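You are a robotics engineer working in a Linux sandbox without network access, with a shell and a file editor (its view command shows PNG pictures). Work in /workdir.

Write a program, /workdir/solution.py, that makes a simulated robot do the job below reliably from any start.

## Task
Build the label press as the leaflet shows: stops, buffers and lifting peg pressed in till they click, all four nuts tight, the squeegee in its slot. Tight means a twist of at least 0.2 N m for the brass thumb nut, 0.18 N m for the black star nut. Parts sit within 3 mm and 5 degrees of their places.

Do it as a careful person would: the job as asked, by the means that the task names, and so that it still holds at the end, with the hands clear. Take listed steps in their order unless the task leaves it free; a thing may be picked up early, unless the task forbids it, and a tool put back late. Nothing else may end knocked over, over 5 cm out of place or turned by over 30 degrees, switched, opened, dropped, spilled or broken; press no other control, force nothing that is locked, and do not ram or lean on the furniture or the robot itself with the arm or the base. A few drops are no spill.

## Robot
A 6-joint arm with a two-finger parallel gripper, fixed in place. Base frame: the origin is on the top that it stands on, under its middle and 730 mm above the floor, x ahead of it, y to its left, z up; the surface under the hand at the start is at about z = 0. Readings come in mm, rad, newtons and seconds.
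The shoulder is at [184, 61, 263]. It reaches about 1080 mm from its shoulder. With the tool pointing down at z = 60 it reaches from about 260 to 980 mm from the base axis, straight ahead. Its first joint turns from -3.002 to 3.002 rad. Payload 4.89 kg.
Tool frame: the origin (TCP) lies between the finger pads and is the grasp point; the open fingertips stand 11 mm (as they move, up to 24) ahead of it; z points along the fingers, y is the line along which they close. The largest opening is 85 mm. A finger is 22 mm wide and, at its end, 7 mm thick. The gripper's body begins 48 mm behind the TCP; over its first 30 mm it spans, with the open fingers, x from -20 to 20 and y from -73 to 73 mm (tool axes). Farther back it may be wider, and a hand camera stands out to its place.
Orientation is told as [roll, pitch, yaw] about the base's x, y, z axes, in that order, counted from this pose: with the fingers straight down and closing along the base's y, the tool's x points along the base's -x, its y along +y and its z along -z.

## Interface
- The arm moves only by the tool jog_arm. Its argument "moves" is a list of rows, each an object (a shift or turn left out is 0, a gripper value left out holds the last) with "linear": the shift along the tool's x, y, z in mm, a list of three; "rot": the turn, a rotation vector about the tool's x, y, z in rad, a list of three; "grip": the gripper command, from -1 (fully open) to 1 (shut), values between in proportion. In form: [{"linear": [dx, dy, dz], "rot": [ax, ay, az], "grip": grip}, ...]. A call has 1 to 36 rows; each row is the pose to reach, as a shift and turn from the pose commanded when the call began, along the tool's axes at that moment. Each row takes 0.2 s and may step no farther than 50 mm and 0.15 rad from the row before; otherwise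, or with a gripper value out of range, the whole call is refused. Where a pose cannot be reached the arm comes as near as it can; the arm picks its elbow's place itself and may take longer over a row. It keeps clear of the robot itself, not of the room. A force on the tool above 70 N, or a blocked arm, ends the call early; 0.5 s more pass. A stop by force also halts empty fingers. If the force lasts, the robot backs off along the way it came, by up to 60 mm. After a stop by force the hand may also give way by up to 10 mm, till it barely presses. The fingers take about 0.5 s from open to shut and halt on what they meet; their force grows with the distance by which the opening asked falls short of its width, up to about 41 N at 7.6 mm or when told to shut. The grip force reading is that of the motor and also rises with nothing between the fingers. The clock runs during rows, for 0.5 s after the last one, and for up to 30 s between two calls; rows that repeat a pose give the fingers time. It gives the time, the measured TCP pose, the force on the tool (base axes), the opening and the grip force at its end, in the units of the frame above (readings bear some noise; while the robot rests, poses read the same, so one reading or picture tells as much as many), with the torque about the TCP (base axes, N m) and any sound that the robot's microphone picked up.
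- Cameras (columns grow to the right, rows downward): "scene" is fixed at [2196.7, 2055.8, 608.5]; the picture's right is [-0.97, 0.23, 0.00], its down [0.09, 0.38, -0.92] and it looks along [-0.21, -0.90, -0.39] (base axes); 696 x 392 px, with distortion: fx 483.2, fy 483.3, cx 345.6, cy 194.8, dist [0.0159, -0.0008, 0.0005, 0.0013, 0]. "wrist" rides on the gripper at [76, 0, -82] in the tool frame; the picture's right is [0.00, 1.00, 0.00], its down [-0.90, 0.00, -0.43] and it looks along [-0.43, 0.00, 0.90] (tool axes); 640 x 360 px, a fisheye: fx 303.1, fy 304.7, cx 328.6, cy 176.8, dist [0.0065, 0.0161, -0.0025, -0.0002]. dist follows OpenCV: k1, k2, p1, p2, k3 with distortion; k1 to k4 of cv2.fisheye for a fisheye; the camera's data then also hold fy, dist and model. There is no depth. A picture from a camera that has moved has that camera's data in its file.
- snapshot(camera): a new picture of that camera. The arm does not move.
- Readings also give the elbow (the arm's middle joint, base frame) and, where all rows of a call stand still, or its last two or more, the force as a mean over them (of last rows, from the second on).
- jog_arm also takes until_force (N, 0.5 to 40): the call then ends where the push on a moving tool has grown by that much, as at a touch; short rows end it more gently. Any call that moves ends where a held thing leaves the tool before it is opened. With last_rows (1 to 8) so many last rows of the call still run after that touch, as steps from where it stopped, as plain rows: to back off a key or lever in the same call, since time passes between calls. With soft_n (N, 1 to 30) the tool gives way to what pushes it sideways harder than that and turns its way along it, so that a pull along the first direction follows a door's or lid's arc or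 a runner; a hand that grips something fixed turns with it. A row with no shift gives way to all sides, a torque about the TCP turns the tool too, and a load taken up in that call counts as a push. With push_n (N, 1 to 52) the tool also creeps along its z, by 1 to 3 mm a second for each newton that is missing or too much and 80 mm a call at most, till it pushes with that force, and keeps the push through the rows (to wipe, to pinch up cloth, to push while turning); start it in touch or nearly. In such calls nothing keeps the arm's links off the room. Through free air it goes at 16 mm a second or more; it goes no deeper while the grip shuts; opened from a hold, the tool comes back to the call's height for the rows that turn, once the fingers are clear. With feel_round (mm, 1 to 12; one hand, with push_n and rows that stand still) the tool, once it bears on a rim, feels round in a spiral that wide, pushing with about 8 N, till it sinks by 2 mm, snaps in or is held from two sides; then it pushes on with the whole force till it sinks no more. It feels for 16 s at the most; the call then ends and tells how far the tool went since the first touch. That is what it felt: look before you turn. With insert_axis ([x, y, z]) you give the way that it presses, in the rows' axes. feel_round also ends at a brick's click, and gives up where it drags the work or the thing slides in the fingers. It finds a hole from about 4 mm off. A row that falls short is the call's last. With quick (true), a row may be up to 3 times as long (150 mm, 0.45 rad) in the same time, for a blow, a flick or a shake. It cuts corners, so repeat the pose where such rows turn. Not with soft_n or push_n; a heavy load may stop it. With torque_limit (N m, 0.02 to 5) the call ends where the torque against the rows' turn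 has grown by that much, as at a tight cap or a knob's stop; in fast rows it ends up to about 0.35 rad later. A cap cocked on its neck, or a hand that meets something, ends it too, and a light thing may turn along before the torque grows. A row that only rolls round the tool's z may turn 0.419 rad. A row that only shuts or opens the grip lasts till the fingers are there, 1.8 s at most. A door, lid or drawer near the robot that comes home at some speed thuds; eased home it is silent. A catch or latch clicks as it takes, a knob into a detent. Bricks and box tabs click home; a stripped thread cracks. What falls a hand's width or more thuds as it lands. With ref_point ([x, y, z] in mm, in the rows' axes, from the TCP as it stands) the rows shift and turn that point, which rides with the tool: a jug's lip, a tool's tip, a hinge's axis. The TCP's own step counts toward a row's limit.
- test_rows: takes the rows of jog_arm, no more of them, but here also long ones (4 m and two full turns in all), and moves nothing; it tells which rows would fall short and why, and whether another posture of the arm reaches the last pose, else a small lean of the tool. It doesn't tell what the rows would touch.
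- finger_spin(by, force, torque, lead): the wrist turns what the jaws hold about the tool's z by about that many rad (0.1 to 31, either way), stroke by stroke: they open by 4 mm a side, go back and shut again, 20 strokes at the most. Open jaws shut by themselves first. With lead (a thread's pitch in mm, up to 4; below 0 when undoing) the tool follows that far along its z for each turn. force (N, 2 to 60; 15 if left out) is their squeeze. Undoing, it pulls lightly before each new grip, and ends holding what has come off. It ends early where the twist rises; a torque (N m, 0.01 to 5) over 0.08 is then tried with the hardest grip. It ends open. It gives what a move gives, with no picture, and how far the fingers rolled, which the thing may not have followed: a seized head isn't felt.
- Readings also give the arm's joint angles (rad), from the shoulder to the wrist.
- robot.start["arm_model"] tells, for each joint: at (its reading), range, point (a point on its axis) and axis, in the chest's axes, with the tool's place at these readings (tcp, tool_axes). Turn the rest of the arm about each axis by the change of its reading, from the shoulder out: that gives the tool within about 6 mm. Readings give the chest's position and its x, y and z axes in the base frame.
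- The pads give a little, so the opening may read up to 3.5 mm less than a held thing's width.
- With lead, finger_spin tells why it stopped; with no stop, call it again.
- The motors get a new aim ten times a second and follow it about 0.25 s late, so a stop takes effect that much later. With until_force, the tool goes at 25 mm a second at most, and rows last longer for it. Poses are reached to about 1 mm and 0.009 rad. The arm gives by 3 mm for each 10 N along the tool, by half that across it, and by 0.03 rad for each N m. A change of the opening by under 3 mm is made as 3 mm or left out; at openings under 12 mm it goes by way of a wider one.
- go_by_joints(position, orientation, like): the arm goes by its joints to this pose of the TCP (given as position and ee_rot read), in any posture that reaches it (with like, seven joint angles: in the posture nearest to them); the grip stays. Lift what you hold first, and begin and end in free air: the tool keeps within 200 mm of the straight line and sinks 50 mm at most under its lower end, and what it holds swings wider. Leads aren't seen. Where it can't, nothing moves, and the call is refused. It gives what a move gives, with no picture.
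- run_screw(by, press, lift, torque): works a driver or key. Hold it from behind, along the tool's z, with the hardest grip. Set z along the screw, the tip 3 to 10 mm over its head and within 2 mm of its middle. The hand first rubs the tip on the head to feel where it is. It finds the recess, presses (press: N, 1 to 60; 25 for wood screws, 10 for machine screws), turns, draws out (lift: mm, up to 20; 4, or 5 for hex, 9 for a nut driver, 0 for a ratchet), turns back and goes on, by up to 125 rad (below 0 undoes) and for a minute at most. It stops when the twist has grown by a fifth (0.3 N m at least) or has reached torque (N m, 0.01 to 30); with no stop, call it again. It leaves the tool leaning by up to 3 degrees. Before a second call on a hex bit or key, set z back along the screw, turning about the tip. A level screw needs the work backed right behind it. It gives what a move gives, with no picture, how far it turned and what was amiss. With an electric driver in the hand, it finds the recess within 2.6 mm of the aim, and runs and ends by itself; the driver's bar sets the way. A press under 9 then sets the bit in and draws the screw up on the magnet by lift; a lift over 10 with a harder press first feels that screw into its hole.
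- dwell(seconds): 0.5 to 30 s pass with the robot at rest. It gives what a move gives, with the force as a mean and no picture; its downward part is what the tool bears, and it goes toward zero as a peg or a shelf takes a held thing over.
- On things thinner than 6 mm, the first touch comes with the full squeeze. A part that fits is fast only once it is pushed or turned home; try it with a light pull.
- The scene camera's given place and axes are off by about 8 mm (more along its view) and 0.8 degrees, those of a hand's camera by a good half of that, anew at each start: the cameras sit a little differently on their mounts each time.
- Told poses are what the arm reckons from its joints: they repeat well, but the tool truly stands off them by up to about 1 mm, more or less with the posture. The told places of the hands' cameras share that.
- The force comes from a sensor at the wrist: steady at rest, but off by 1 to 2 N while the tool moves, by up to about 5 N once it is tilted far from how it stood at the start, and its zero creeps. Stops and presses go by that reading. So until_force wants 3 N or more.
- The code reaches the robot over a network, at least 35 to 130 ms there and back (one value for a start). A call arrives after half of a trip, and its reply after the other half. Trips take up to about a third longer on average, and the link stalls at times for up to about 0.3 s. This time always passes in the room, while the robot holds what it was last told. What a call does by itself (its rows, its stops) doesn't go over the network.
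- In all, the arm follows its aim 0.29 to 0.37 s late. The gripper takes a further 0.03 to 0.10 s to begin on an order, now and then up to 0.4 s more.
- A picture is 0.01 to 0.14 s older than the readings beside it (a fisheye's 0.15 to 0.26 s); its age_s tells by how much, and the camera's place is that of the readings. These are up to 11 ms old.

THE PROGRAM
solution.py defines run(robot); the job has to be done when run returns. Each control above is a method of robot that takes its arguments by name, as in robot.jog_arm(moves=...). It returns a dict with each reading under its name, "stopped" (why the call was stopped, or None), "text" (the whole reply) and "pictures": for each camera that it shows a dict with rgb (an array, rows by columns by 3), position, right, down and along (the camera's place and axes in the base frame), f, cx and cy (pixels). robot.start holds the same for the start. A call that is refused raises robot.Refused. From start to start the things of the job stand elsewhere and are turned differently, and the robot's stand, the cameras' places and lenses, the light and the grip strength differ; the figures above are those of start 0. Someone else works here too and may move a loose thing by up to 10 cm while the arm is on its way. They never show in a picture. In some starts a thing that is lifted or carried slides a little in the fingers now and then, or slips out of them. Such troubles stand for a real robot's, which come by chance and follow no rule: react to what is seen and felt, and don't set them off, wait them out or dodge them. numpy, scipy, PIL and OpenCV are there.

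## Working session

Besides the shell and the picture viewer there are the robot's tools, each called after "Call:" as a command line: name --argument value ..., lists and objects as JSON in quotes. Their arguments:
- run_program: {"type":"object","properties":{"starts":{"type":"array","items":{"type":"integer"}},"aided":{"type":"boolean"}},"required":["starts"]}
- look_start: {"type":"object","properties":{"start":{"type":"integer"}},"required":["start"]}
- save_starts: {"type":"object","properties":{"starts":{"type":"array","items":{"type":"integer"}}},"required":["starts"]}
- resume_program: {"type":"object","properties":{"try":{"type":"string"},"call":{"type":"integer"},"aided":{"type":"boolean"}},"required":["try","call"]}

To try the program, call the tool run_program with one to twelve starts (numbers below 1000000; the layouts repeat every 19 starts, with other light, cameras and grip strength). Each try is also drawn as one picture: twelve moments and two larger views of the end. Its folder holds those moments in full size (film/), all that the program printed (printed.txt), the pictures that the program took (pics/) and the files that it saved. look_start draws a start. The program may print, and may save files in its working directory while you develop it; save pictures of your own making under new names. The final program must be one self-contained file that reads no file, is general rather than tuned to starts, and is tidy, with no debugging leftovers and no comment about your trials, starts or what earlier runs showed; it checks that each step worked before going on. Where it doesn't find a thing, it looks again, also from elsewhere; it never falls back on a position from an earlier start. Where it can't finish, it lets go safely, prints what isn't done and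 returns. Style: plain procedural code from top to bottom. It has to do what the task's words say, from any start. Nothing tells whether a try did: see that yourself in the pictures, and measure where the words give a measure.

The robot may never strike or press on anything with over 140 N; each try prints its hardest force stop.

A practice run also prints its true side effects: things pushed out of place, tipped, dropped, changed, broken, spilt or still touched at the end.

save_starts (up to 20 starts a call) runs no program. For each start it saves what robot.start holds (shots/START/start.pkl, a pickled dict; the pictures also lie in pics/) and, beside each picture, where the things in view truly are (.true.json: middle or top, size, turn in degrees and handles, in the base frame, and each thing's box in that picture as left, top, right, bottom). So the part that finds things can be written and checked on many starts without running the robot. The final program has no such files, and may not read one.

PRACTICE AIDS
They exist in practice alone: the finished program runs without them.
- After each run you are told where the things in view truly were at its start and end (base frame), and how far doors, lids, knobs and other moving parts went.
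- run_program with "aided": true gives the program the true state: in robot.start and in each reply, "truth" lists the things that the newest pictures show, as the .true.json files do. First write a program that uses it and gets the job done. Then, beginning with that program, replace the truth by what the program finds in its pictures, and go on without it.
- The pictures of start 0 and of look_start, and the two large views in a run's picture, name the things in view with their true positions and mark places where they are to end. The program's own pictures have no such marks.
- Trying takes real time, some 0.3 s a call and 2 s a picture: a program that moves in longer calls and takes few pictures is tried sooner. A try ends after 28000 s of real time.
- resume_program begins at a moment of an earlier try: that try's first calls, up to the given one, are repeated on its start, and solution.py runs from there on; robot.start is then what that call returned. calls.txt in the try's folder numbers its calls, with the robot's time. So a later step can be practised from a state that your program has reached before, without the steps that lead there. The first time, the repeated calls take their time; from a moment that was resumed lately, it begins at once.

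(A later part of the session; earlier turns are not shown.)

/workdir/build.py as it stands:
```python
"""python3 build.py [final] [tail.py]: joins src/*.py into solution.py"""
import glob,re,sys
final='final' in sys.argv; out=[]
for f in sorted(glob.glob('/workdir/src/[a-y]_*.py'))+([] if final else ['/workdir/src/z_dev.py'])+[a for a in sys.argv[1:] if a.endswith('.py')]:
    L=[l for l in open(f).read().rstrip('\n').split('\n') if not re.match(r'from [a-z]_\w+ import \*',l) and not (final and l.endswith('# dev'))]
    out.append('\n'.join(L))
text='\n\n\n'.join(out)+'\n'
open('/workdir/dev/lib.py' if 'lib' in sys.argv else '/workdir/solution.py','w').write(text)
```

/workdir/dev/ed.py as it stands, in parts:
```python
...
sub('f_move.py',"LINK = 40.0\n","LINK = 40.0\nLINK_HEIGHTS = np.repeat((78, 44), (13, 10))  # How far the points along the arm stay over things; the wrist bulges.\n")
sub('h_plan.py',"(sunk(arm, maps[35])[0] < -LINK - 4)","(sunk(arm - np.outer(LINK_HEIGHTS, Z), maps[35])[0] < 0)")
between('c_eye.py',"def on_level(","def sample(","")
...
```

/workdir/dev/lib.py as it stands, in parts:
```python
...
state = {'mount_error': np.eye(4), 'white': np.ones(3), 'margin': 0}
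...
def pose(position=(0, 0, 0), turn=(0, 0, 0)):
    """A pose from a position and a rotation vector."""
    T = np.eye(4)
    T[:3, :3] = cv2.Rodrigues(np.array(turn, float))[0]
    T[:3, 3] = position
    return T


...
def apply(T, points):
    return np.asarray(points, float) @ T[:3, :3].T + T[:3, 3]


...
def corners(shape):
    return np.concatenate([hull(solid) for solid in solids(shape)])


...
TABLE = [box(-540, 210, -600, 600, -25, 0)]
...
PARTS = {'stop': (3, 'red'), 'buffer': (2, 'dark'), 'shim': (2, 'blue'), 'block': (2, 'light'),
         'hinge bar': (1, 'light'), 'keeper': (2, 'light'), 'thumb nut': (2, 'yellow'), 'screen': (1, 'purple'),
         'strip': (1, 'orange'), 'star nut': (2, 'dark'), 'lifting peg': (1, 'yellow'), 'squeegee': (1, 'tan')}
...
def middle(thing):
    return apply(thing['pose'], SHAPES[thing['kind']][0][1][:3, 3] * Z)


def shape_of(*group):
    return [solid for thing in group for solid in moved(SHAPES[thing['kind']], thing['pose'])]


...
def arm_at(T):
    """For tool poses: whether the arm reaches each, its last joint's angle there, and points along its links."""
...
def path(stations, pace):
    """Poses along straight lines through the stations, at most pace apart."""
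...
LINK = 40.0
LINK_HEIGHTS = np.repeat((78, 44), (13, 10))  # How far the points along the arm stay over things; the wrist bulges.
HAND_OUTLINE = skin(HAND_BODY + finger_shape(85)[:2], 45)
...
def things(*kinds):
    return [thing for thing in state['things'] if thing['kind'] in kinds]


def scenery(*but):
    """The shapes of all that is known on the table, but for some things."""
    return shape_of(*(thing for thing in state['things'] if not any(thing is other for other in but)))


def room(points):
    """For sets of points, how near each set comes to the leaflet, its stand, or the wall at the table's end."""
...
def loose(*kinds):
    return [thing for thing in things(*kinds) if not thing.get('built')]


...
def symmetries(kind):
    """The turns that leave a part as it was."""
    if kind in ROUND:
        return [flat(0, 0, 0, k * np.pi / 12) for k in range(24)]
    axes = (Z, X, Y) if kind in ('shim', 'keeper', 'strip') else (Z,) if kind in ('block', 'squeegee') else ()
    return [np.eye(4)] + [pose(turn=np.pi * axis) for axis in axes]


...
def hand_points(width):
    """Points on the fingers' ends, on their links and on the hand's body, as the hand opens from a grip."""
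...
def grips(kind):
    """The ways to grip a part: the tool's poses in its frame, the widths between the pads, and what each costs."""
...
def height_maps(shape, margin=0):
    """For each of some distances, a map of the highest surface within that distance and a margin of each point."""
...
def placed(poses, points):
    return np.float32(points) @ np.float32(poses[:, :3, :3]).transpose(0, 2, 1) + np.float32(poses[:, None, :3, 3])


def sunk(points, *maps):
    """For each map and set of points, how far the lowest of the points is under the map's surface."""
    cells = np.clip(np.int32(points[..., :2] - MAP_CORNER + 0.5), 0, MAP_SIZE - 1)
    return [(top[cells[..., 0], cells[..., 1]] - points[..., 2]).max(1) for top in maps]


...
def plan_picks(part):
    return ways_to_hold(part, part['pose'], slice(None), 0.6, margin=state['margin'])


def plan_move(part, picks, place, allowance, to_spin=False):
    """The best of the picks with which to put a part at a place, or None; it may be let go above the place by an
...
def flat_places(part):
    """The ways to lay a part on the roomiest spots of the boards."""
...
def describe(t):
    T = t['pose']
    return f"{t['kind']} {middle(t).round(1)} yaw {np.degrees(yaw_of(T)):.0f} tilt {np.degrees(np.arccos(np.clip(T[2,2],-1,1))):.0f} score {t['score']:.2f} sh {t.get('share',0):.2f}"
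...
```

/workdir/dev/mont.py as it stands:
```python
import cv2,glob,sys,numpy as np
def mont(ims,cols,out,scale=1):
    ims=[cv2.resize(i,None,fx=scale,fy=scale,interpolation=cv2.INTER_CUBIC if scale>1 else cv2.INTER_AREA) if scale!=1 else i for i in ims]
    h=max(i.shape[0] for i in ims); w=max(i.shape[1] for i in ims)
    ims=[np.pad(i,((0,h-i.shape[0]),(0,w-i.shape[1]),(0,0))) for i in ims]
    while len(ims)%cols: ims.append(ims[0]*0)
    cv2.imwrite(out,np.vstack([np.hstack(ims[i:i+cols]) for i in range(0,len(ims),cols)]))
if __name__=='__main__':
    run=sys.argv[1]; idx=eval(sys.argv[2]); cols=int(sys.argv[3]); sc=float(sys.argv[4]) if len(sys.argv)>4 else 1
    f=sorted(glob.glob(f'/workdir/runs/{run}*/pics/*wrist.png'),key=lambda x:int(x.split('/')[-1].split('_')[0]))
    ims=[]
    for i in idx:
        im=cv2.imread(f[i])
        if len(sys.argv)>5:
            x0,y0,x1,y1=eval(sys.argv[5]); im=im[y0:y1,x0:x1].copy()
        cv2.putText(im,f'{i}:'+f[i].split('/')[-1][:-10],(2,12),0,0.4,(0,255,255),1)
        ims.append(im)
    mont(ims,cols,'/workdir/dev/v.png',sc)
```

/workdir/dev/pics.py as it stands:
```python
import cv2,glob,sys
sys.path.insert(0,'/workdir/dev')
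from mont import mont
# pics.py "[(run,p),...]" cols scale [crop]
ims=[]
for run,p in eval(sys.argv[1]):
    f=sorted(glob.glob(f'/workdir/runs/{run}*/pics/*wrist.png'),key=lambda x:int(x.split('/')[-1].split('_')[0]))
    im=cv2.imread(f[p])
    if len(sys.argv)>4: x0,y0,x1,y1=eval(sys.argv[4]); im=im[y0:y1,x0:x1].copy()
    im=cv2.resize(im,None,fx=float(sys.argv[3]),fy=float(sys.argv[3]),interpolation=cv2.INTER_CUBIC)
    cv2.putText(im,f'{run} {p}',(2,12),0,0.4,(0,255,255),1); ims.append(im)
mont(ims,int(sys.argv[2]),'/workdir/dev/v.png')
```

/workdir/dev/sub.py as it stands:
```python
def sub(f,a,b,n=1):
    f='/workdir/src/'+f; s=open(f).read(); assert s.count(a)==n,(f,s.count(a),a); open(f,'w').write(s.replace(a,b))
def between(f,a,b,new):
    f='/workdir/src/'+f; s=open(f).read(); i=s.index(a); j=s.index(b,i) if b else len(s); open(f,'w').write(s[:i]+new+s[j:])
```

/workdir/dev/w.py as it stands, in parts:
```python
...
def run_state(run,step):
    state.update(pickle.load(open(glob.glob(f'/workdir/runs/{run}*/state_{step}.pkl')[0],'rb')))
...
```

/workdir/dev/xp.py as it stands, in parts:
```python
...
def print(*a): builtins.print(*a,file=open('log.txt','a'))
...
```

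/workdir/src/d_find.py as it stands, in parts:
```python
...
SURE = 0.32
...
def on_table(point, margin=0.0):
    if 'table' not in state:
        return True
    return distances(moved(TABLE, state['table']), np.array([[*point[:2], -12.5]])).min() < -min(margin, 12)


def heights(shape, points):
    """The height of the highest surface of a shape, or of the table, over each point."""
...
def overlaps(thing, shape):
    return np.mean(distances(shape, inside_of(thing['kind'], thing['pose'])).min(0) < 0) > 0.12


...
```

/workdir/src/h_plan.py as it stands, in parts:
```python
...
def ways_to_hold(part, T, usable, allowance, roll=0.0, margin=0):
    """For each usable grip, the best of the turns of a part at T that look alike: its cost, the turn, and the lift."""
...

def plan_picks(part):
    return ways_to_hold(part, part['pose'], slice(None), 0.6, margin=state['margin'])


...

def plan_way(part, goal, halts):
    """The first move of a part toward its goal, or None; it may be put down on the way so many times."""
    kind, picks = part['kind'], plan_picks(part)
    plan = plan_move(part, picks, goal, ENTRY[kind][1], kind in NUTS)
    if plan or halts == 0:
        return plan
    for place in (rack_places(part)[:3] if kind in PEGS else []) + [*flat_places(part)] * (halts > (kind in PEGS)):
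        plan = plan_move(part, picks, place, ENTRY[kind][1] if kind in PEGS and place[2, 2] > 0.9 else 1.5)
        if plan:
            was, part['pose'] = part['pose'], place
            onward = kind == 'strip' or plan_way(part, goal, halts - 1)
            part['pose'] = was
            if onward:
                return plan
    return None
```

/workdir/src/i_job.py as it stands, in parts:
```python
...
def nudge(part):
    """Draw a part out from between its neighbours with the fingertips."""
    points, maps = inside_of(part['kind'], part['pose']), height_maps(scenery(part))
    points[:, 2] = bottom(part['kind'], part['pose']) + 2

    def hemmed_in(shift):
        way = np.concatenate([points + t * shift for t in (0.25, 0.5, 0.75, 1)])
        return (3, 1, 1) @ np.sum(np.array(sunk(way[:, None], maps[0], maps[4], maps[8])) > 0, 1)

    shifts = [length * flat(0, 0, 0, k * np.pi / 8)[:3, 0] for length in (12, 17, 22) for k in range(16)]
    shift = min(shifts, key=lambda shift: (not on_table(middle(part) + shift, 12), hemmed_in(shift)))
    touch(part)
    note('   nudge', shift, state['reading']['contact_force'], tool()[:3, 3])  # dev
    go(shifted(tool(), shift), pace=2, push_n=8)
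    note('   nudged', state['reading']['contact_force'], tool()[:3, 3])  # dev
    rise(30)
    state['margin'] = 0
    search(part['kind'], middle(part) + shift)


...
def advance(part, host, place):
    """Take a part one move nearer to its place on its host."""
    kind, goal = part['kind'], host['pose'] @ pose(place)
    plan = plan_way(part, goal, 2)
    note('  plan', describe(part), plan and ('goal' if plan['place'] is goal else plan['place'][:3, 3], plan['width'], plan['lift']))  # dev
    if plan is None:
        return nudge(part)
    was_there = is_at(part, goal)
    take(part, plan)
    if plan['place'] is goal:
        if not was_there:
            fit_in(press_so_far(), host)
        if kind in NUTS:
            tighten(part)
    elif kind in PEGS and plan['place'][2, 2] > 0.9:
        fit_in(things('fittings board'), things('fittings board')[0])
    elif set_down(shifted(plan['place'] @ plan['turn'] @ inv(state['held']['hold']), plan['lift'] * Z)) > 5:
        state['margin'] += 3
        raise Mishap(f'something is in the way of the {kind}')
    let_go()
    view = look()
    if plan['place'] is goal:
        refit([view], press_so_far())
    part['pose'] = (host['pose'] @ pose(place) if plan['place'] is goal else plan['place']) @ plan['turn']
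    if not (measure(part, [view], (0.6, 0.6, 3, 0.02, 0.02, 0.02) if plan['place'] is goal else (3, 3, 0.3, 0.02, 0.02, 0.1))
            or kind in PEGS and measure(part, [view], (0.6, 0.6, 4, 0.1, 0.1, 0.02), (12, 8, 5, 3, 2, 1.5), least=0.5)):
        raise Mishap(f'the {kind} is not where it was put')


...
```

```bash
cd /workdir/dev; cat > y5.py <<'E'
from w import *
for run in ('042_start99','039_start80'):
    run_state(run,15)
    state['reading']={'position':[450,-300,200],'ee_rot':[0,0,0],'finger_gap':20}; state.setdefault('margin',0)
    part=loose('strip')[0]
    print(run,describe(part),'margin',state['margin'],'table',state['table'][:2,3],[describe(t) for t in things('screen board')])
    print(corners(shape_of(part)).round(0).tolist())
    G,W,c=grips('strip'); picks=plan_picks(part); ok=np.isfinite(picks[0]); print('picks',ok.sum())
    for j in np.flatnonzero(ok)[np.argsort((c+picks[0])[ok])][:6]: print(G[j][:3,3].round(1),G[j][:3,2].round(2),W[j],c[j].round(2),picks[0][j].round(2))
    goal=things('hinge bar')[0]['pose']@pose((31,0,26))
    print('direct',plan_move(part,picks,goal,1) is not None)
    print('flat',[(T[:3,3].round().tolist(),plan_move(part,picks,T,1.5) is not None) for T in flat_places(part)])
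    print([describe(t) for t in loose(*PARTS)])
E
python3 y5.py; python3 pics.py "[('042_start99',34),('042_start99',35),('042_start99',102),('042_start99',103)]" 2 0.7
```

```text
042_start99 strip [ 626.9 -729.8   10.3] yaw 164 tilt 11 score 0.79 sh 0.93 margin 0 table [ 440.9 -436.2] ['screen board [ 446.9 -763.7    4.5] yaw -2 tilt 0 score 0.61 sh 0.00']
[[655.0, -660.0, 0.0], [657.0, -660.0, 8.0], [616.0, -805.0, 9.0], [617.0, -805.0, 16.0], [636.0, -655.0, 4.0], [638.0, -655.0, 12.0], [597.0, -799.0, 12.0], [598.0, -799.0, 20.0]]
picks 0
direct False
flat [([364.0, -788.0, 9.0], False), ([364.0, -788.0, 9.0], False), ([364.0, -788.0, 9.0], False), ([364.0, -788.0, 9.0], False), ([364.0, -788.0, 17.0], False), ([364.0, -788.0, 17.0], False), ([364.0, -788.0, 17.0], False), ([364.0, -788.0, 17.0], False), ([496.0, -728.0, 9.0], False), ([496.0, -728.0, 9.0], False), ([496.0, -728.0, 9.0], False), ([496.0, -728.0, 9.0], False), ([496.0, -728.0, 17.0], False), ([496.0, -728.0, 17.0], False), ([496.0, -728.0, 17.0], False), ([496.0, -728.0, 17.0], False), ([444.0, -784.0, 9.0], False), ([444.0, -784.0, 9.0], False), ([444.0, -784.0, 9.0], False), ([444.0, -784.0, 9.0], False), ([444.0, -784.0, 17.0], False), ([444.0, -784.0, 17.0], False), ([444.0, -784.0, 17.0], False), ([444.0, -784.0, 17.0], False)]
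['lifting peg [561.7 -28.4  38.7] yaw -0 tilt 0 score 0.79 sh 0.82', 'star nut [ 499.8 -108.4   20. ] yaw 0 tilt 0 score 0.85 sh 0.91', 'star nut [522.8 -10.2  20. ] yaw 0 tilt 0 score 0.79 sh 0.95', 'squeegee [ 371.4 -655.1   46.7] yaw -2 tilt 0 score 0.60 sh 0.78', 'strip [ 626.9 -729.8   10.3] yaw 164 tilt 11 score 0.79 sh 0.93']
039_start80 strip [ 627.  -731.    10.9] yaw 164 tilt 10 score 0.48 sh 0.70 margin 0 table [ 440.42 -437.54] ['screen board [ 446.3 -764.6    4.5] yaw -2 tilt 0 score 0.61 sh 0.00']
[[656.0, -662.0, 1.0], [657.0, -662.0, 8.0], [616.0, -806.0, 10.0], [617.0, -806.0, 18.0], [637.0, -656.0, 4.0], [638.0, -656.0, 12.0], [597.0, -801.0, 13.0], [598.0, -800.0, 21.0]]
picks 7
[  0.  -12.7  25.9] [ 0.   -0.5  -0.87] 20.0 4.84 1.31
[ 0.  12.7 25.9] [ 0.    0.5  -0.87] 20.0 4.84 1.31
[  0.  -12.7  25.9] [ 0.   -0.5  -0.87] 20.0 4.84 1.6
[ 0.  12.7 25.9] [ 0.    0.5  -0.87] 20.0 4.84 1.6
[  0.  -30.5  23. ] [ 0.   -0.71 -0.71] 20.0 5.4 2.12
[ 0.  30.5 23. ] [ 0.    0.71 -0.71] 20.0 5.4 2.12
direct False
flat [([364.0, -788.0, 9.0], True), ([364.0, -788.0, 9.0], True), ([364.0, -788.0, 9.0], False), ([364.0, -788.0, 9.0], True), ([364.0, -788.0, 17.0], False), ([364.0, -788.0, 17.0], False), ([364.0, -788.0, 17.0], False), ([364.0, -788.0, 17.0], False), ([496.0, -728.0, 9.0], True), ([496.0, -728.0, 9.0], True), ([496.0, -728.0, 9.0], True), ([496.0, -728.0, 9.0], True), ([496.0, -728.0, 17.0], False), ([496.0, -728.0, 17.0], False), ([496.0, -728.0, 17.0], False), ([496.0, -728.0, 17.0], False), ([444.0, -784.0, 9.0], True), ([444.0, -784.0, 9.0], True), ([444.0, -784.0, 9.0], True), ([444.0, -784.0, 9.0], True), ([444.0, -784.0, 17.0], False), ([444.0, -784.0, 17.0], False), ([444.0, -784.0, 17.0], False), ([444.0, -784.0, 17.0], False)]
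['lifting peg [562.  -28.9  38. ] yaw -0 tilt 1 score 0.77 sh 0.86', 'star nut [ 500.1 -109.2   20. ] yaw -0 tilt 0 score 0.84 sh 0.88', 'star nut [523. -11.  20.] yaw -0 tilt 0 score 0.78 sh 0.92', 'strip [ 627.  -731.    10.9] yaw 164 tilt 10 score 0.48 sh 0.70', 'squeegee [ 371.  -656.3   46.7] yaw 177 tilt 0 score 0.60 sh 0.73']
```

View /workdir/dev/v.png

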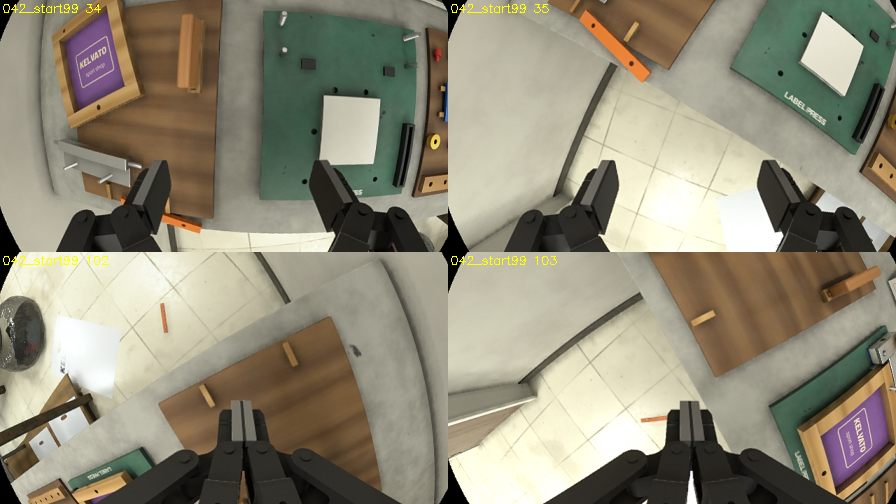

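```bash
cd /workdir/dev; cat ../src/e_arm.py; cat ../src/f_move.py
```

```text
from d_find import *
# ---------------------------------------------------------------- arm

DOWN = np.diag([-1.0, 1, -1, 1])
FOOT = np.array([60.0, 0, 263])


class Mishap(Exception):
    """A step went otherwise than planned."""


def arm_at(T):
    """For tool poses: whether the arm reaches each, its last joint's angle there, and points along its links."""
    along = T[..., :3, 2]
    wrist3 = T[..., :3, 3] - 242 * along
    level = (wrist3 - FOOT) * (1, 1, 0)
    sine = np.minimum(134 / size(level), 0.99)[..., None]
    out = np.sqrt(1 - sine ** 2) * unit(level) - sine * np.cross(Z, unit(level))
    side = np.cross(Z, out)
    link = unit(np.cross(along, side))
    wrist2 = wrist3 - 100 * link
    wrist1 = wrist2 - 127 * side
    far, high = dot(wrist1 - FOOT, out), wrist1[..., 2] - FOOT[2]
    span = np.hypot(far, high)
    roll = np.arctan2(dot(np.cross(-link, T[..., :3, 0]), along), dot(-link, T[..., :3, 0]))
    slope = np.arctan2(high, far) + np.arccos(np.clip((425 ** 2 + span ** 2 - 392 ** 2) / (2 * 425 * span), -1, 1))
    elbow = FOOT + 7 * side + 425 * (np.cos(slope)[..., None] * out + np.sin(slope)[..., None] * Z)
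    forearm = np.linspace(elbow, wrist1, 12, axis=-2)
    housings = (wrist1 - 20 * side, wrist2), (wrist2 - 28 * link, wrist3 + 10 * link), (wrist3 - 20 * along, wrist3 + 100 * along)
    wrist = [np.linspace(*ends, 5, axis=-2) for ends in housings]
    camera_gap = size(forearm - (T[..., :3, :] @ (96, 0, -110, 1))[..., None, :]).min(-1)
    reached = ((size(level) > 200) & (span > 165) & (span < 790) & (far > np.where(high < -35, 290, 20))
               & (np.abs(roll) < 2.85) & (dot(along, side) > -0.73) & (camera_gap > 72) & (elbow[..., 0] > -85))
    return reached, roll, np.concatenate([forearm[..., 4:, :], *wrist], -2)


def hand_pose(position, yaw, lean=0.0):
    """The tool with its fingers down, turned by yaw and leaning about the line along which they close."""
    return flat(*position, yaw) @ pose(turn=(0, lean, 0)) @ DOWN


def tool():
    reading = state['reading']
    return pose(reading['position'], Rotation.from_euler('xyz', reading['ee_rot']).as_rotvec()) @ DOWN


def call(control, **arguments):
    """Use one of the robot's controls; tells why it was stopped, or None."""
    try:
        state['reading'] = getattr(state['robot'], control)(**arguments)
    except state['robot'].Refused as refusal:
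        raise Mishap(f'the robot refused: {refusal}') from None
    state['calls'] = state.get('calls', 0) + 1  # dev
    if state['reading']['stopped']: note('   stopped', control, state['reading']['stopped'], state['reading']['position'], state['reading']['contact_force'])  # dev
    state['clicked'] = state.get('clicked') or 'snap' in state['reading']['text']
    return state['reading']['stopped']


def lean_and_yaw(T):
    """Split a tool's orientation into a lean, as a level rotation vector, and a yaw within the wrist's range."""
    lean, expected = swing(-Z, T[:3, 2]), np.arctan2(T[1, 3], T[0, 3] - FOOT[0]) - 0.3 - arm_at(T)[1]
    return lean, expected + wrap(yaw_of(pose(turn=-lean) @ T @ DOWN) - expected)


def path(stations, pace):
    """Poses along straight lines through the stations, at most pace apart."""
    poses = stations[:1]
    for start, end in zip(stations, stations[1:]):
        (lean0, yaw0), (lean1, yaw1) = lean_and_yaw(start), lean_and_yaw(end)
        shift, turn = end[:3, 3] - start[:3, 3], np.hypot(size(lean1 - lean0), yaw1 - yaw0)
        count = int(np.ceil(max(size(shift) / pace, turn / 0.135, 1)))
        poses += [pose(start[:3, 3] + t * shift, lean0 + t * (lean1 - lean0)) @ flat(0, 0, 0, yaw0 + t * (yaw1 - yaw0)) @ DOWN
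                  for t in np.arange(1, count + 1) / count]
    return poses


def go(*targets, pace=45.0, rest=2, **options):
    """Move through the targets in straight lines; tells why the move was stopped, or None."""
    poses = path([tool(), *targets], pace)
    poses += poses[-1:] * rest
    for first in range(0, len(poses) - 1, 36):
        moves = [inv(poses[first]) @ T for T in poses[first + 1:first + 37]]
        if call('jog_arm', moves=[{'linear': M[:3, 3].tolist(), 'rot': turn_of(M).tolist()} for M in moves], **options):
            return state['reading']['stopped']
    return None


def set_gap(gap):
    call('jog_arm', moves=[{'grip': float(np.clip(1 - gap / 42.5, -1, 1))}] * 2)
    return state['reading']['finger_gap']


def look():
    picture = state['robot'].snapshot(camera='wrist')['pictures']['wrist']
    state['calls'], state['pics'] = state.get('calls', 0) + 1, state.get('pics', 0) + 1  # dev
    return make_view(picture, tool(), state['reading']['finger_gap'])


def aimed(eye, point, yaw):
    """The tool's pose that puts the camera at eye, with a point in the middle of what the fingers leave of its view."""
    T = pose(turn=swing(-Z, unit(point - eye))) @ hand_pose((0, 0, 0), yaw, 0.3)
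    return shifted(T, eye - apply(T, MOUNT[:3, 3]))
from e_arm import *
# ---------------------------------------------------------------- moving clear of things

CRUISE = 78.0
LINK = 40.0
LINK_HEIGHTS = np.repeat((78, 44), (13, 10))  # How far the points along the arm stay over things; the wrist bulges.
HAND_OUTLINE = skin(HAND_BODY + finger_shape(85)[:2], 45)
OUTLOOK = np.array([450.0, -420, 480])


def things(*kinds):
    return [thing for thing in state['things'] if thing['kind'] in kinds]


def scenery(*but):
    """The shapes of all that is known on the table, but for some things."""
    return shape_of(*(thing for thing in state['things'] if not any(thing is other for other in but)))


def room(points):
    """For sets of points, how near each set comes to the leaflet, its stand, or the wall at the table's end."""
    stand = moved([box(-3, 0, -210, 210, 0, 297)], LEAFLET_LEAN) + [box(-200, -133, -210, 210, 0, 265)]
    shape = [solid for leaflet in things('leaflet') for solid in moved(stand, leaflet['pose'])]
    if 'table' in state:
        shape += moved([box(-1000, 1000, -1500, -620, 0, 1500)], state['table'])
    return distances(shape, points.reshape(-1, 3)).min(0).reshape(points.shape[:-1]).min(-1, initial=1e3)


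def is_free(T, load=()):
    """Whether the arm reaches T with the hand, what it carries and its own links well clear of the leaflet and the wall."""
    reached, _, links = arm_at(T)
    points = apply(T, np.r_[HAND_OUTLINE, np.reshape(load, (-1, 3))])
    return reached and room(points) > 12 and room(links) > LINK + 10 and links[:, 2].min() > CRUISE + LINK


def raised(T, load=(), height=CRUISE):
    """The pose straight above T at which the hand and its load clear a height."""
    points = apply(T, np.r_[corners(HAND_BODY + finger_shape(0) + finger_shape(85)), np.reshape(load, (-1, 3))])
    return shifted(T, max(height - points[:, 2].min(), 0) * Z)


def route(start, target, load=()):
    """The stations of a way up from start, across, and down to the target, or None."""
    for height in CRUISE + np.array([0, 25, 55, 100, 160, 230]):
        first, last = raised(start, load, height), raised(target, load, height)
        yaw = (lean_and_yaw(first)[1] + lean_and_yaw(last)[1]) / 2
        outside = raised(hand_pose((530, (first[1, 3] + last[1, 3]) / 2, 0), yaw), load, height)
        for stations in ([first, last], [first, outside, last]):
            way = [raised(T, load, height) for T in path(stations, 40)]
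            if all(is_free(T, load) for T in way[1:]):
                return way + [target]
    return None


def travel(target, load=(), tolerance=5):
    stations = route(tool(), target, load)
    if stations is None:
        raise Mishap('there is no free way')
    if size(tool()[:3, 3] - stations[0][:3, 3]) > 3 and go(stations[0], pace=20, rest=0):
        raise Mishap('the hand was stopped as it rose')
    last_leg = size(target[:3, 3] - stations[-2][:3, 3]) > 3
    if go(*stations[1:-1], rest=0 if last_leg else 2) or last_leg and go(target, pace=15):
        raise Mishap('the hand was stopped on its way')
    if size(tool()[:3, 3] - target[:3, 3]) > tolerance:
        raise Mishap('the arm fell short')


def look_from(eye, point, yaw):
    """A view of a point from eye, or from nearer the middle of the table if need be, with the hand turned near a yaw."""
    eye, point = np.array(eye, float), np.array(point, float)
    for inward in (0, 0.12, 0.25, 0.4, 0.6, 0.8):
        for turn in sorted(np.arange(-6, 6) * np.pi / 6, key=abs):
            T = aimed(eye + inward * (OUTLOOK - eye), point, yaw + turn)
            if is_free(T) and raised(T)[2, 3] == T[2, 3] and route(tool(), T):
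                travel(T, tolerance=150)
                return look()
    raise Mishap('no place to look from')
```

```bash
cd /workdir/dev; cat > y6.py <<'E'
from w import *
for run in ('042_start99','039_start80'):
    run_state(run,15)
    state['reading']={'position':[450,-300,200],'ee_rot':[0,0,0],'finger_gap':20}; state.setdefault('margin',0)
    part=loose('strip')[0]
    G,W,c=grips('strip'); maps=height_maps(scenery(part,*things('leaflet')))
    rows=[]
    for turn in symmetries('strip'):
        P=part['pose']@turn@G
        lean=np.arccos(np.clip(-P[:,2,2],-1,1)); slant=np.arcsin(np.abs(P[:,2,1]))
        ch=np.flatnonzero((lean<1.15)&(slant<.7)&(W==20))
        ends,links,body=hand_points(20.)
        T=P[ch]
        tight=sunk(placed(T,ends),maps[1])[0]+.9; lt=sunk(placed(T,links),maps[4])[0]+1.5; bd=sunk(placed(T,body),maps[8])[0]+4
        reached,rolls,arm=arm_at(T)
        spare=np.minimum(room(arm)-LINK,room(placed(T,HAND_OUTLINE))-6); ah=sunk(arm-np.outer(LINK_HEIGHTS,Z),maps[35])[0]
        for k,j in enumerate(ch): rows.append((c[j],lean[j],*T[k,:3,3],T[k,1,2],tight[k],lt[k],bd[k],reached[k],spare[k],ah[k]))
    R=np.array(rows); print(run,len(R),'reached',R[:,9].sum(),'tight ok',(R[:,6]<.6).sum(),'both',((R[:,6]<.6)&(R[:,9]>0)).sum())
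    np.set_printoptions(suppress=True,linewidth=200)
    B=R[R[:,9]>0]; B=np.unique(B.round(1),axis=0); print(B[np.argsort(B[:,6])][:8])
    B=R[R[:,6]<.6]; B=np.unique(B.round(1),axis=0); print(B[np.argsort(B[:,0])][:8])
E
python3 y6.py nobuild
```

```text
042_start99 4584 reached 840.0 tight ok 280 both 0
[[   5.4    0.9  622.6 -759.2   30.6   -0.7    0.9  -12.9    3.9    1.   227.2  -51.9]
 [   5.4    0.9  622.6 -759.2   30.6   -0.7    0.9  -12.9  -27.4    1.   227.2  -51.9]
 [   4.7    0.6  630.7 -731.9   32.2   -0.5    1.1  -12.4  -27.8    1.   242.1 -104.9]
 [   4.7    0.6  630.7 -731.9   32.2   -0.5    1.1  -13.1  -40.7    1.   242.1 -104.9]
 [   4.7    0.9  627.6 -741.2   29.9   -0.7    1.6  -12.2    4.6    1.   235.3  -52.5]
 [   4.7    0.9  627.6 -741.2   29.9   -0.7    1.6  -12.2  -26.6    1.   235.3  -52.5]
 [   4.1    0.6  632.1 -726.6   31.6   -0.5    1.7   -6.7  -27.2    1.   244.2 -104.3]
 [   4.1    0.6  632.1 -726.6   31.6   -0.5    1.7   -6.7  -40.1    1.   244.2 -104.3]]
[[   0.9    0.2  628.9 -737.5   31.2   -0.     0.6  -17.7  -57.1    0.   208.  -126.3]
 [   1.1    0.2  627.6 -742.4   31.5   -0.     0.3  -18.   -57.4    0.   206.9 -126.6]
 [   1.1    0.2  630.3 -733.7   32.4   -0.    -0.7  -11.9  -58.4    0.   209.4 -127.6]
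 [   1.3    0.2  629.2 -737.5   32.7   -0.    -0.9  -19.2  -58.6    0.   208.6 -127.8]
 [   1.4    0.2  625.2 -751.    31.9   -0.    -0.2  -18.5  -57.9    0.   200.  -118.1]
 [   1.4    0.2  625.2 -751.    31.9   -0.    -0.2  -18.5  -57.9    0.   205.  -118.1]
 [   1.5    0.2  627.9 -742.4   32.9   -0.    -1.2  -19.5  -58.9    0.   207.5 -128.1]
 [   1.8    0.2  621.5 -763.5   31.2   -0.     0.6  -17.7  -57.1    0.   187.5 -117.3]]
039_start80 4584 reached 968.0 tight ok 344 both 10
[[   6.2    0.9  617.3 -777.5   33.    -0.7   -1.1  -14.7    3.2    1.   217.6  -48.7]
 [   6.2    0.9  617.3 -777.5   33.    -0.7   -1.1  -14.7  -30.9    1.   217.6  -48.7]
 [   5.4    0.9  622.1 -760.    31.6   -0.7    0.3  -13.3  -29.5    1.   225.7  -48.4]
 [   5.4    0.9  622.1 -760.    31.6   -0.7    0.3  -13.3    4.5    1.   225.7  -48.4]
 [   4.8    0.6  627.3 -742.8   33.4   -0.5    0.4  -15.8  -28.6    1.   236.3 -106. ]
 [   4.8    0.6  627.3 -742.8   33.4   -0.5    0.4  -15.8  -44.3    1.   236.3 -106. ]
 [   4.7    0.6  630.1 -732.7   33.    -0.5    0.9  -11.9  -43.8    1.   240.6 -105.6]
 [   4.7    0.6  630.1 -732.7   33.    -0.5    0.9  -12.4  -28.2    1.   240.6 -105.6]]
[[   0.9    0.2  628.3 -738.3   32.    -0.     0.4  -17.8  -59.5    0.   203.9 -119. ]
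 [   1.1    0.2  627.  -743.1   32.3   -0.     0.1  -18.1  -59.9    0.   202.9 -119.3]
 [   1.1    0.2  629.6 -734.4   33.2   -0.    -0.8  -11.8  -60.7    0.   205.4 -120.2]
 [   1.3    0.2  628.6 -738.3   33.5   -0.    -1.   -19.2  -61.     0.   204.5 -120.4]
 [   1.4    0.2  624.6 -751.8   32.9   -0.    -0.5  -18.7  -60.4    0.   201.  -111.9]
 [   1.5    0.2  627.3 -743.1   33.8   -0.    -1.4  -19.6  -61.3    0.   203.5 -120.8]
 [   1.7    0.2  626.8 -744.1   32.9    0.2    0.5  -17.6  -58.1    0.   182.5 -117.5]
 [   1.7    0.2  626.8 -744.1   32.9    0.2    0.5  -17.6  -58.1    0.   192.7 -117.5]]
```

```bash
cd /workdir; python3 - <<'E'
import sys; sys.path.insert(0,'/workdir/dev')
from sub import *
between('d_find.py','def on_table(','def heights(','''def inside_table(points):
    """How far the outermost of some points lies inside the table's edge."""
    _, place, half = TABLE[0]
    return (half - np.abs(apply(inv(state['table'] @ place), points)))[..., :2].min() if 'table' in state else np.inf


''')
E
grep -n "on_table\|inside_table" -A1 src/*.py | cut -c1-190; cat dev/sub.py
```

```text
src/d_find.py:179:def inside_table(points):
src/d_find.py-180-    """How far the outermost of some points lies inside the table's edge."""
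--
src/d_find.py:266:            if thing['score'] > SURE and left and on_table(middle(thing)) and not overlaps(thing, shape_of(*known, *taken)):
src/d_find.py-267-                taken.append(thing)
--
src/i_job.py:225:    shift = min(shifts, key=lambda shift: (not on_table(middle(part) + shift, 12), hemmed_in(shift)))
src/i_job.py-226-    touch(part)
def sub(f,a,b,n=1):
    f='/workdir/src/'+f; s=open(f).read(); assert s.count(a)==n,(f,s.count(a),a); open(f,'w').write(s.replace(a,b))
def between(f,a,b,new):
    f='/workdir/src/'+f; s=open(f).read(); i=s.index(a); j=s.index(b,i) if b else len(s); open(f,'w').write(s[:i]+new+s[j:])
```

```bash
cd /workdir; python3 - <<'E'
import sys; sys.path.insert(0,'/workdir/dev')
from sub import *
sub('d_find.py',"""            if thing['score'] > SURE and left and on_table(middle(thing)) and not overlaps(thing, shape_of(*known, *taken)):
""","""            is_possible = inside_table(middle(thing)) > 0 and not overlaps(thing, shape_of(*known, *taken))
            if thing['score'] > SURE and left and is_possible:
""")
sub('d_find.py','''def inside_table(points):
    """How far the outermost of some points lies inside the table's edge."""
    _, place, half = TABLE[0]
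    return (half - np.abs(apply(inv(state['table'] @ place), points)))[..., :2].min() if 'table' in state else np.inf
''','''def inside_table(point):
    """How far a point lies inside the table's edge."""
    _, place, half = TABLE[0]
    return (half - np.abs(apply(inv(state['table'] @ place), point)))[:2].min() if 'table' in state else np.inf
''')
sub('i_job.py','''    shift = min(shifts, key=lambda shift: (not on_table(middle(part) + shift, 12), hemmed_in(shift)))
''','''    safe = min(inside_table(middle(part)) + 4, 50)
    shift = min(shifts, key=lambda shift: (inside_table(middle(part) + shift) < safe, hemmed_in(shift)))
''')
sub('i_job.py','"""Draw a part out from between its neighbours with the fingertips."""','"""Draw a part out from between its neighbours with the fingertips, keeping it off the table\'s edge."""')
sub('h_plan.py','''def plan_picks(part):
    return ways_to_hold(part, part['pose'], slice(None), 0.6, margin=state['margin'])
''','''def plan_picks(part, shallow=False):
    """The ways to pick a part up; a shallow grip may stay a little higher than it should."""
    return ways_to_hold(part, part['pose'], slice(None), 1.8 if shallow else 0.6, margin=state['margin'])
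''')
sub('h_plan.py','''def plan_way(part, goal, halts):''','''def plan_way(part, goal, halts, shallow=False):''')
sub('h_plan.py','''kind, picks = part['kind'], plan_picks(part)''','''kind, picks = part['kind'], plan_picks(part, shallow)''')
sub('i_job.py','''    plan = plan_way(part, goal, 2)
''','''    plan = plan_way(part, goal, 2) or plan_way(part, goal, 2, shallow=True)
''')
E
cd dev; cat > y7.py <<'E'
from w import *
rng=np.random.default_rng(0)
for run in ('042_start99','039_start80'):
    run_state(run,15)
    state['reading']={'position':[450,-300,200],'ee_rot':[0,0,0],'finger_gap':20}; state.setdefault('margin',0)
    part=loose('strip')[0]; P=part['pose']
    goal=things('hinge bar')[0]['pose']@pose((31,0,26))
    for k in range(10):
        part['pose']=P@pose(rng.normal(0,1,3)*(1,1,.5)*(k>0),rng.normal(0,1,3)*(.005,.03,.01)*(k>0))
        o=[]
        for sh in (False,True):
            p=plan_way(part,goal,2,sh)
            o.append(p and (p['place'] is goal,p['grip'][:3,3].round(1).tolist(),p['grip'][:3,2].round(2).tolist(),round(float(p['rise']),1)))
        print(run,describe(part)[:50],*o)
E
python3 y7.py; grep -n "plan .* None\|nudge " /workdir/runs/0[234]*/log.txt | cut -c15-170 | tail -20
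```

```text
042_start99 strip [ 626.9 -729.8   10.3] yaw 164 tilt 11 score None (False, [0.0, 3.4, 25.9], [0.0, -0.5, -0.87], 1.7)
042_start99 strip [ 625.4 -730.4   10.3] yaw 164 tilt 12 score None None
042_start99 strip [ 629.  -730.3    9.2] yaw 164 tilt 12 score None None
042_start99 strip [ 626.3 -730.7   10.4] yaw 164 tilt 13 score None None
042_start99 strip [ 626.  -729.7   10.1] yaw 164 tilt 12 score None None
042_start99 strip [ 627.8 -729.9   10. ] yaw 164 tilt 11 score None None
042_start99 strip [ 627.7 -729.9   10.5] yaw 165 tilt 14 score None (False, [0.0, 38.1, 26.0], [0.0, -0.5, -0.87], 1.4)
042_start99 strip [ 625.2 -730.2   10.8] yaw 165 tilt 9 score  None (False, [0.0, 3.4, 25.9], [0.0, -0.5, -0.87], 1.8)
042_start99 strip [ 624.8 -730.6   10.9] yaw 164 tilt 11 score None (True, [0.0, 68.2, 26.6], [0.0, -0.26, -0.97], 1.6)
042_start99 strip [ 628.2 -730.6   10.3] yaw 164 tilt 14 score None (False, [0.0, 38.1, 26.0], [0.0, -0.5, -0.87], 1.8)
039_start80 strip [ 627.  -731.    10.9] yaw 164 tilt 10 score (False, [0.0, -12.7, 25.9], [0.0, -0.5, -0.87], 0.4) (False, [0.0, 3.4, 25.9], [0.0, -0.5, -0.87], 1.6)
039_start80 strip [ 625.1 -731.9   11.6] yaw 164 tilt 9 score  (False, [0.0, -2.2, 26.2], [0.0, -0.5, -0.87], 0.3) (True, [0.0, -55.8, 26.7], [0.0, 0.26, -0.97], 1.5)
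039_start80 strip [ 626.4 -730.2   11.9] yaw 164 tilt 11 score (False, [0.0, -2.2, 26.2], [0.0, -0.5, -0.87], -0.0) (True, [0.0, 55.8, 26.7], [0.0, -0.26, -0.97], 0.9)
039_start80 strip [ 626.4 -733.    11.1] yaw 163 tilt 10 score (False, [0.0, -2.2, 26.2], [0.0, -0.5, -0.87], 0.5) (False, [0.0, 3.4, 25.9], [0.0, -0.5, -0.87], 1.2)
039_start80 strip [ 628.1 -732.    11. ] yaw 165 tilt 11 score (False, [0.0, -2.2, 26.2], [0.0, -0.5, -0.87], 0.5) (False, [0.0, 3.4, 25.9], [0.0, -0.5, -0.87], 1.2)
039_start80 strip [ 626.7 -732.6   10.8] yaw 165 tilt 9 score  None (False, [0.0, 3.4, 25.9], [0.0, -0.5, -0.87], 1.8)
039_start80 strip [ 626.8 -730.5   10.3] yaw 165 tilt 9 score  None (False, [0.0, -2.2, 26.2], [0.0, -0.5, -0.87], 1.7)
039_start80 strip [ 627.5 -730.1   11.2] yaw 164 tilt 11 score (False, [0.0, -2.2, 26.2], [0.0, -0.5, -0.87], 0.3) (False, [0.0, 3.4, 25.9], [0.0, -0.5, -0.87], 1.0)
039_start80 strip [ 629.  -732.    10.3] yaw 164 tilt 10 score None (True, [0.0, 55.8, 26.7], [0.0, -0.26, -0.97], 1.0)
039_start80 strip [ 626.5 -730.1   11.7] yaw 165 tilt 8 score  (False, [0.0, -2.2, 26.2], [0.0, -0.5, -0.87], 0.4) (False, [0.0, 3.4, 25.9], [0.0, -0.5, -0.87], 1.1)
039_start76/log.txt:303:[1907s c491 p94]    nudge [12.  0.  0.] [0.0, -0.2, 1.9] [ 624.3 -599.1   31.8]
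039_start81/log.txt:312:[2085s c503 p99]   plan strip [ 613.4 -739.4    9.5] yaw -0 tilt 34 score 0.93 sh 0.99 None
039_start81/log.txt:314:[2094s c508 p99]    nudge [22.  0.  0.] [-0.3, 0.6, 0.6] [ 608.3 -739.8   41.9]
040_start88/log.txt:306:[1833s c529 p101]   plan strip [ 623.9 -755.2    4. ] yaw 10 tilt 0 score 0.82 sh 0.93 None
040_start88/log.txt:308:[1841s c534 p101]    nudge [12.  0.  0.] [0.1, -1.0, 0.8] [ 623.9 -749.7   33.7]
040_start89/log.txt:153:[ 865s c351 p108]   plan stop [ 481.  -216.3   16.8] yaw -139 tilt 90 score 0.81 sh 0.82 None
041_start90/log.txt:268:[1751s c413 p81]   plan strip [ 619.8 -740.6    4. ] yaw -3 tilt 0 score 0.84 sh 0.94 None
041_start90/log.txt:270:[1758s c418 p81]    nudge [17.  0.  0.] [-0.1, 0.8, 0.8] [ 613.8 -740.5   34. ]
042_start95/log.txt:148:[ 816s c283 p58]   plan buffer [ 534.6 -126.1   18. ] yaw 68 tilt 90 score 0.62 sh 0.70 None
042_start95/log.txt:150:[ 824s c288 p58]    nudge [-8.42 20.33  0.  ] [-0.3, -0.9, -0.2] [ 535.2 -126.4   50.5]
042_start95/log.txt:153:[ 844s c295 p60]   plan buffer [ 527.4 -122.5   18. ] yaw 69 tilt 90 score 0.60 sh 0.67 None
042_start95/log.txt:155:[ 851s c299 p60]    nudge [ 0. 17.  0.] [-0.1, -0.4, -0.1] [ 527.5 -123.    50.5]
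042_start95/log.txt:158:[ 868s c306 p62]   plan buffer [ 527.1 -115.8   18.1] yaw -114 tilt 54 score 0.52 sh 0.71 None
042_start95/log.txt:160:[ 876s c310 p62]    nudge [12.  0.  0.] [-0.5, -1.7, 1.0] [ 527.2 -116.1   54.4]
042_start95/log.txt:163:[ 892s c317 p64]   plan buffer [ 534.1 -121.9   18. ] yaw 95 tilt 90 score 0.58 sh 0.65 None
042_start95/log.txt:165:[ 898s c321 p64]    nudge [-8.42 20.33  0.  ] [-0.6, -0.4, 0.0] [ 534.  -121.6   50.7]
042_start95/log.txt:168:[ 916s c328 p66]   plan buffer [ 530.9 -115.8   19.8] yaw -88 tilt 56 score 0.49 sh 0.69 None
042_start95/log.txt:170:[ 923s c332 p66]    nudge [-6.51 15.71  0.  ] [-0.4, -0.5, 0.2] [ 531.4 -116.5   54.1]
042_start99/log.txt:297:[1850s c495 p101]   plan strip [ 626.9 -729.8   10.3] yaw 164 tilt 11 score 0.79 sh 0.93 None
042_start99/log.txt:299:[1861s c500 p101]    nudge [11.09 -4.59  0.  ] [0.4, 0.3, -0.1] [ 620.4 -731.2   43. ]
```

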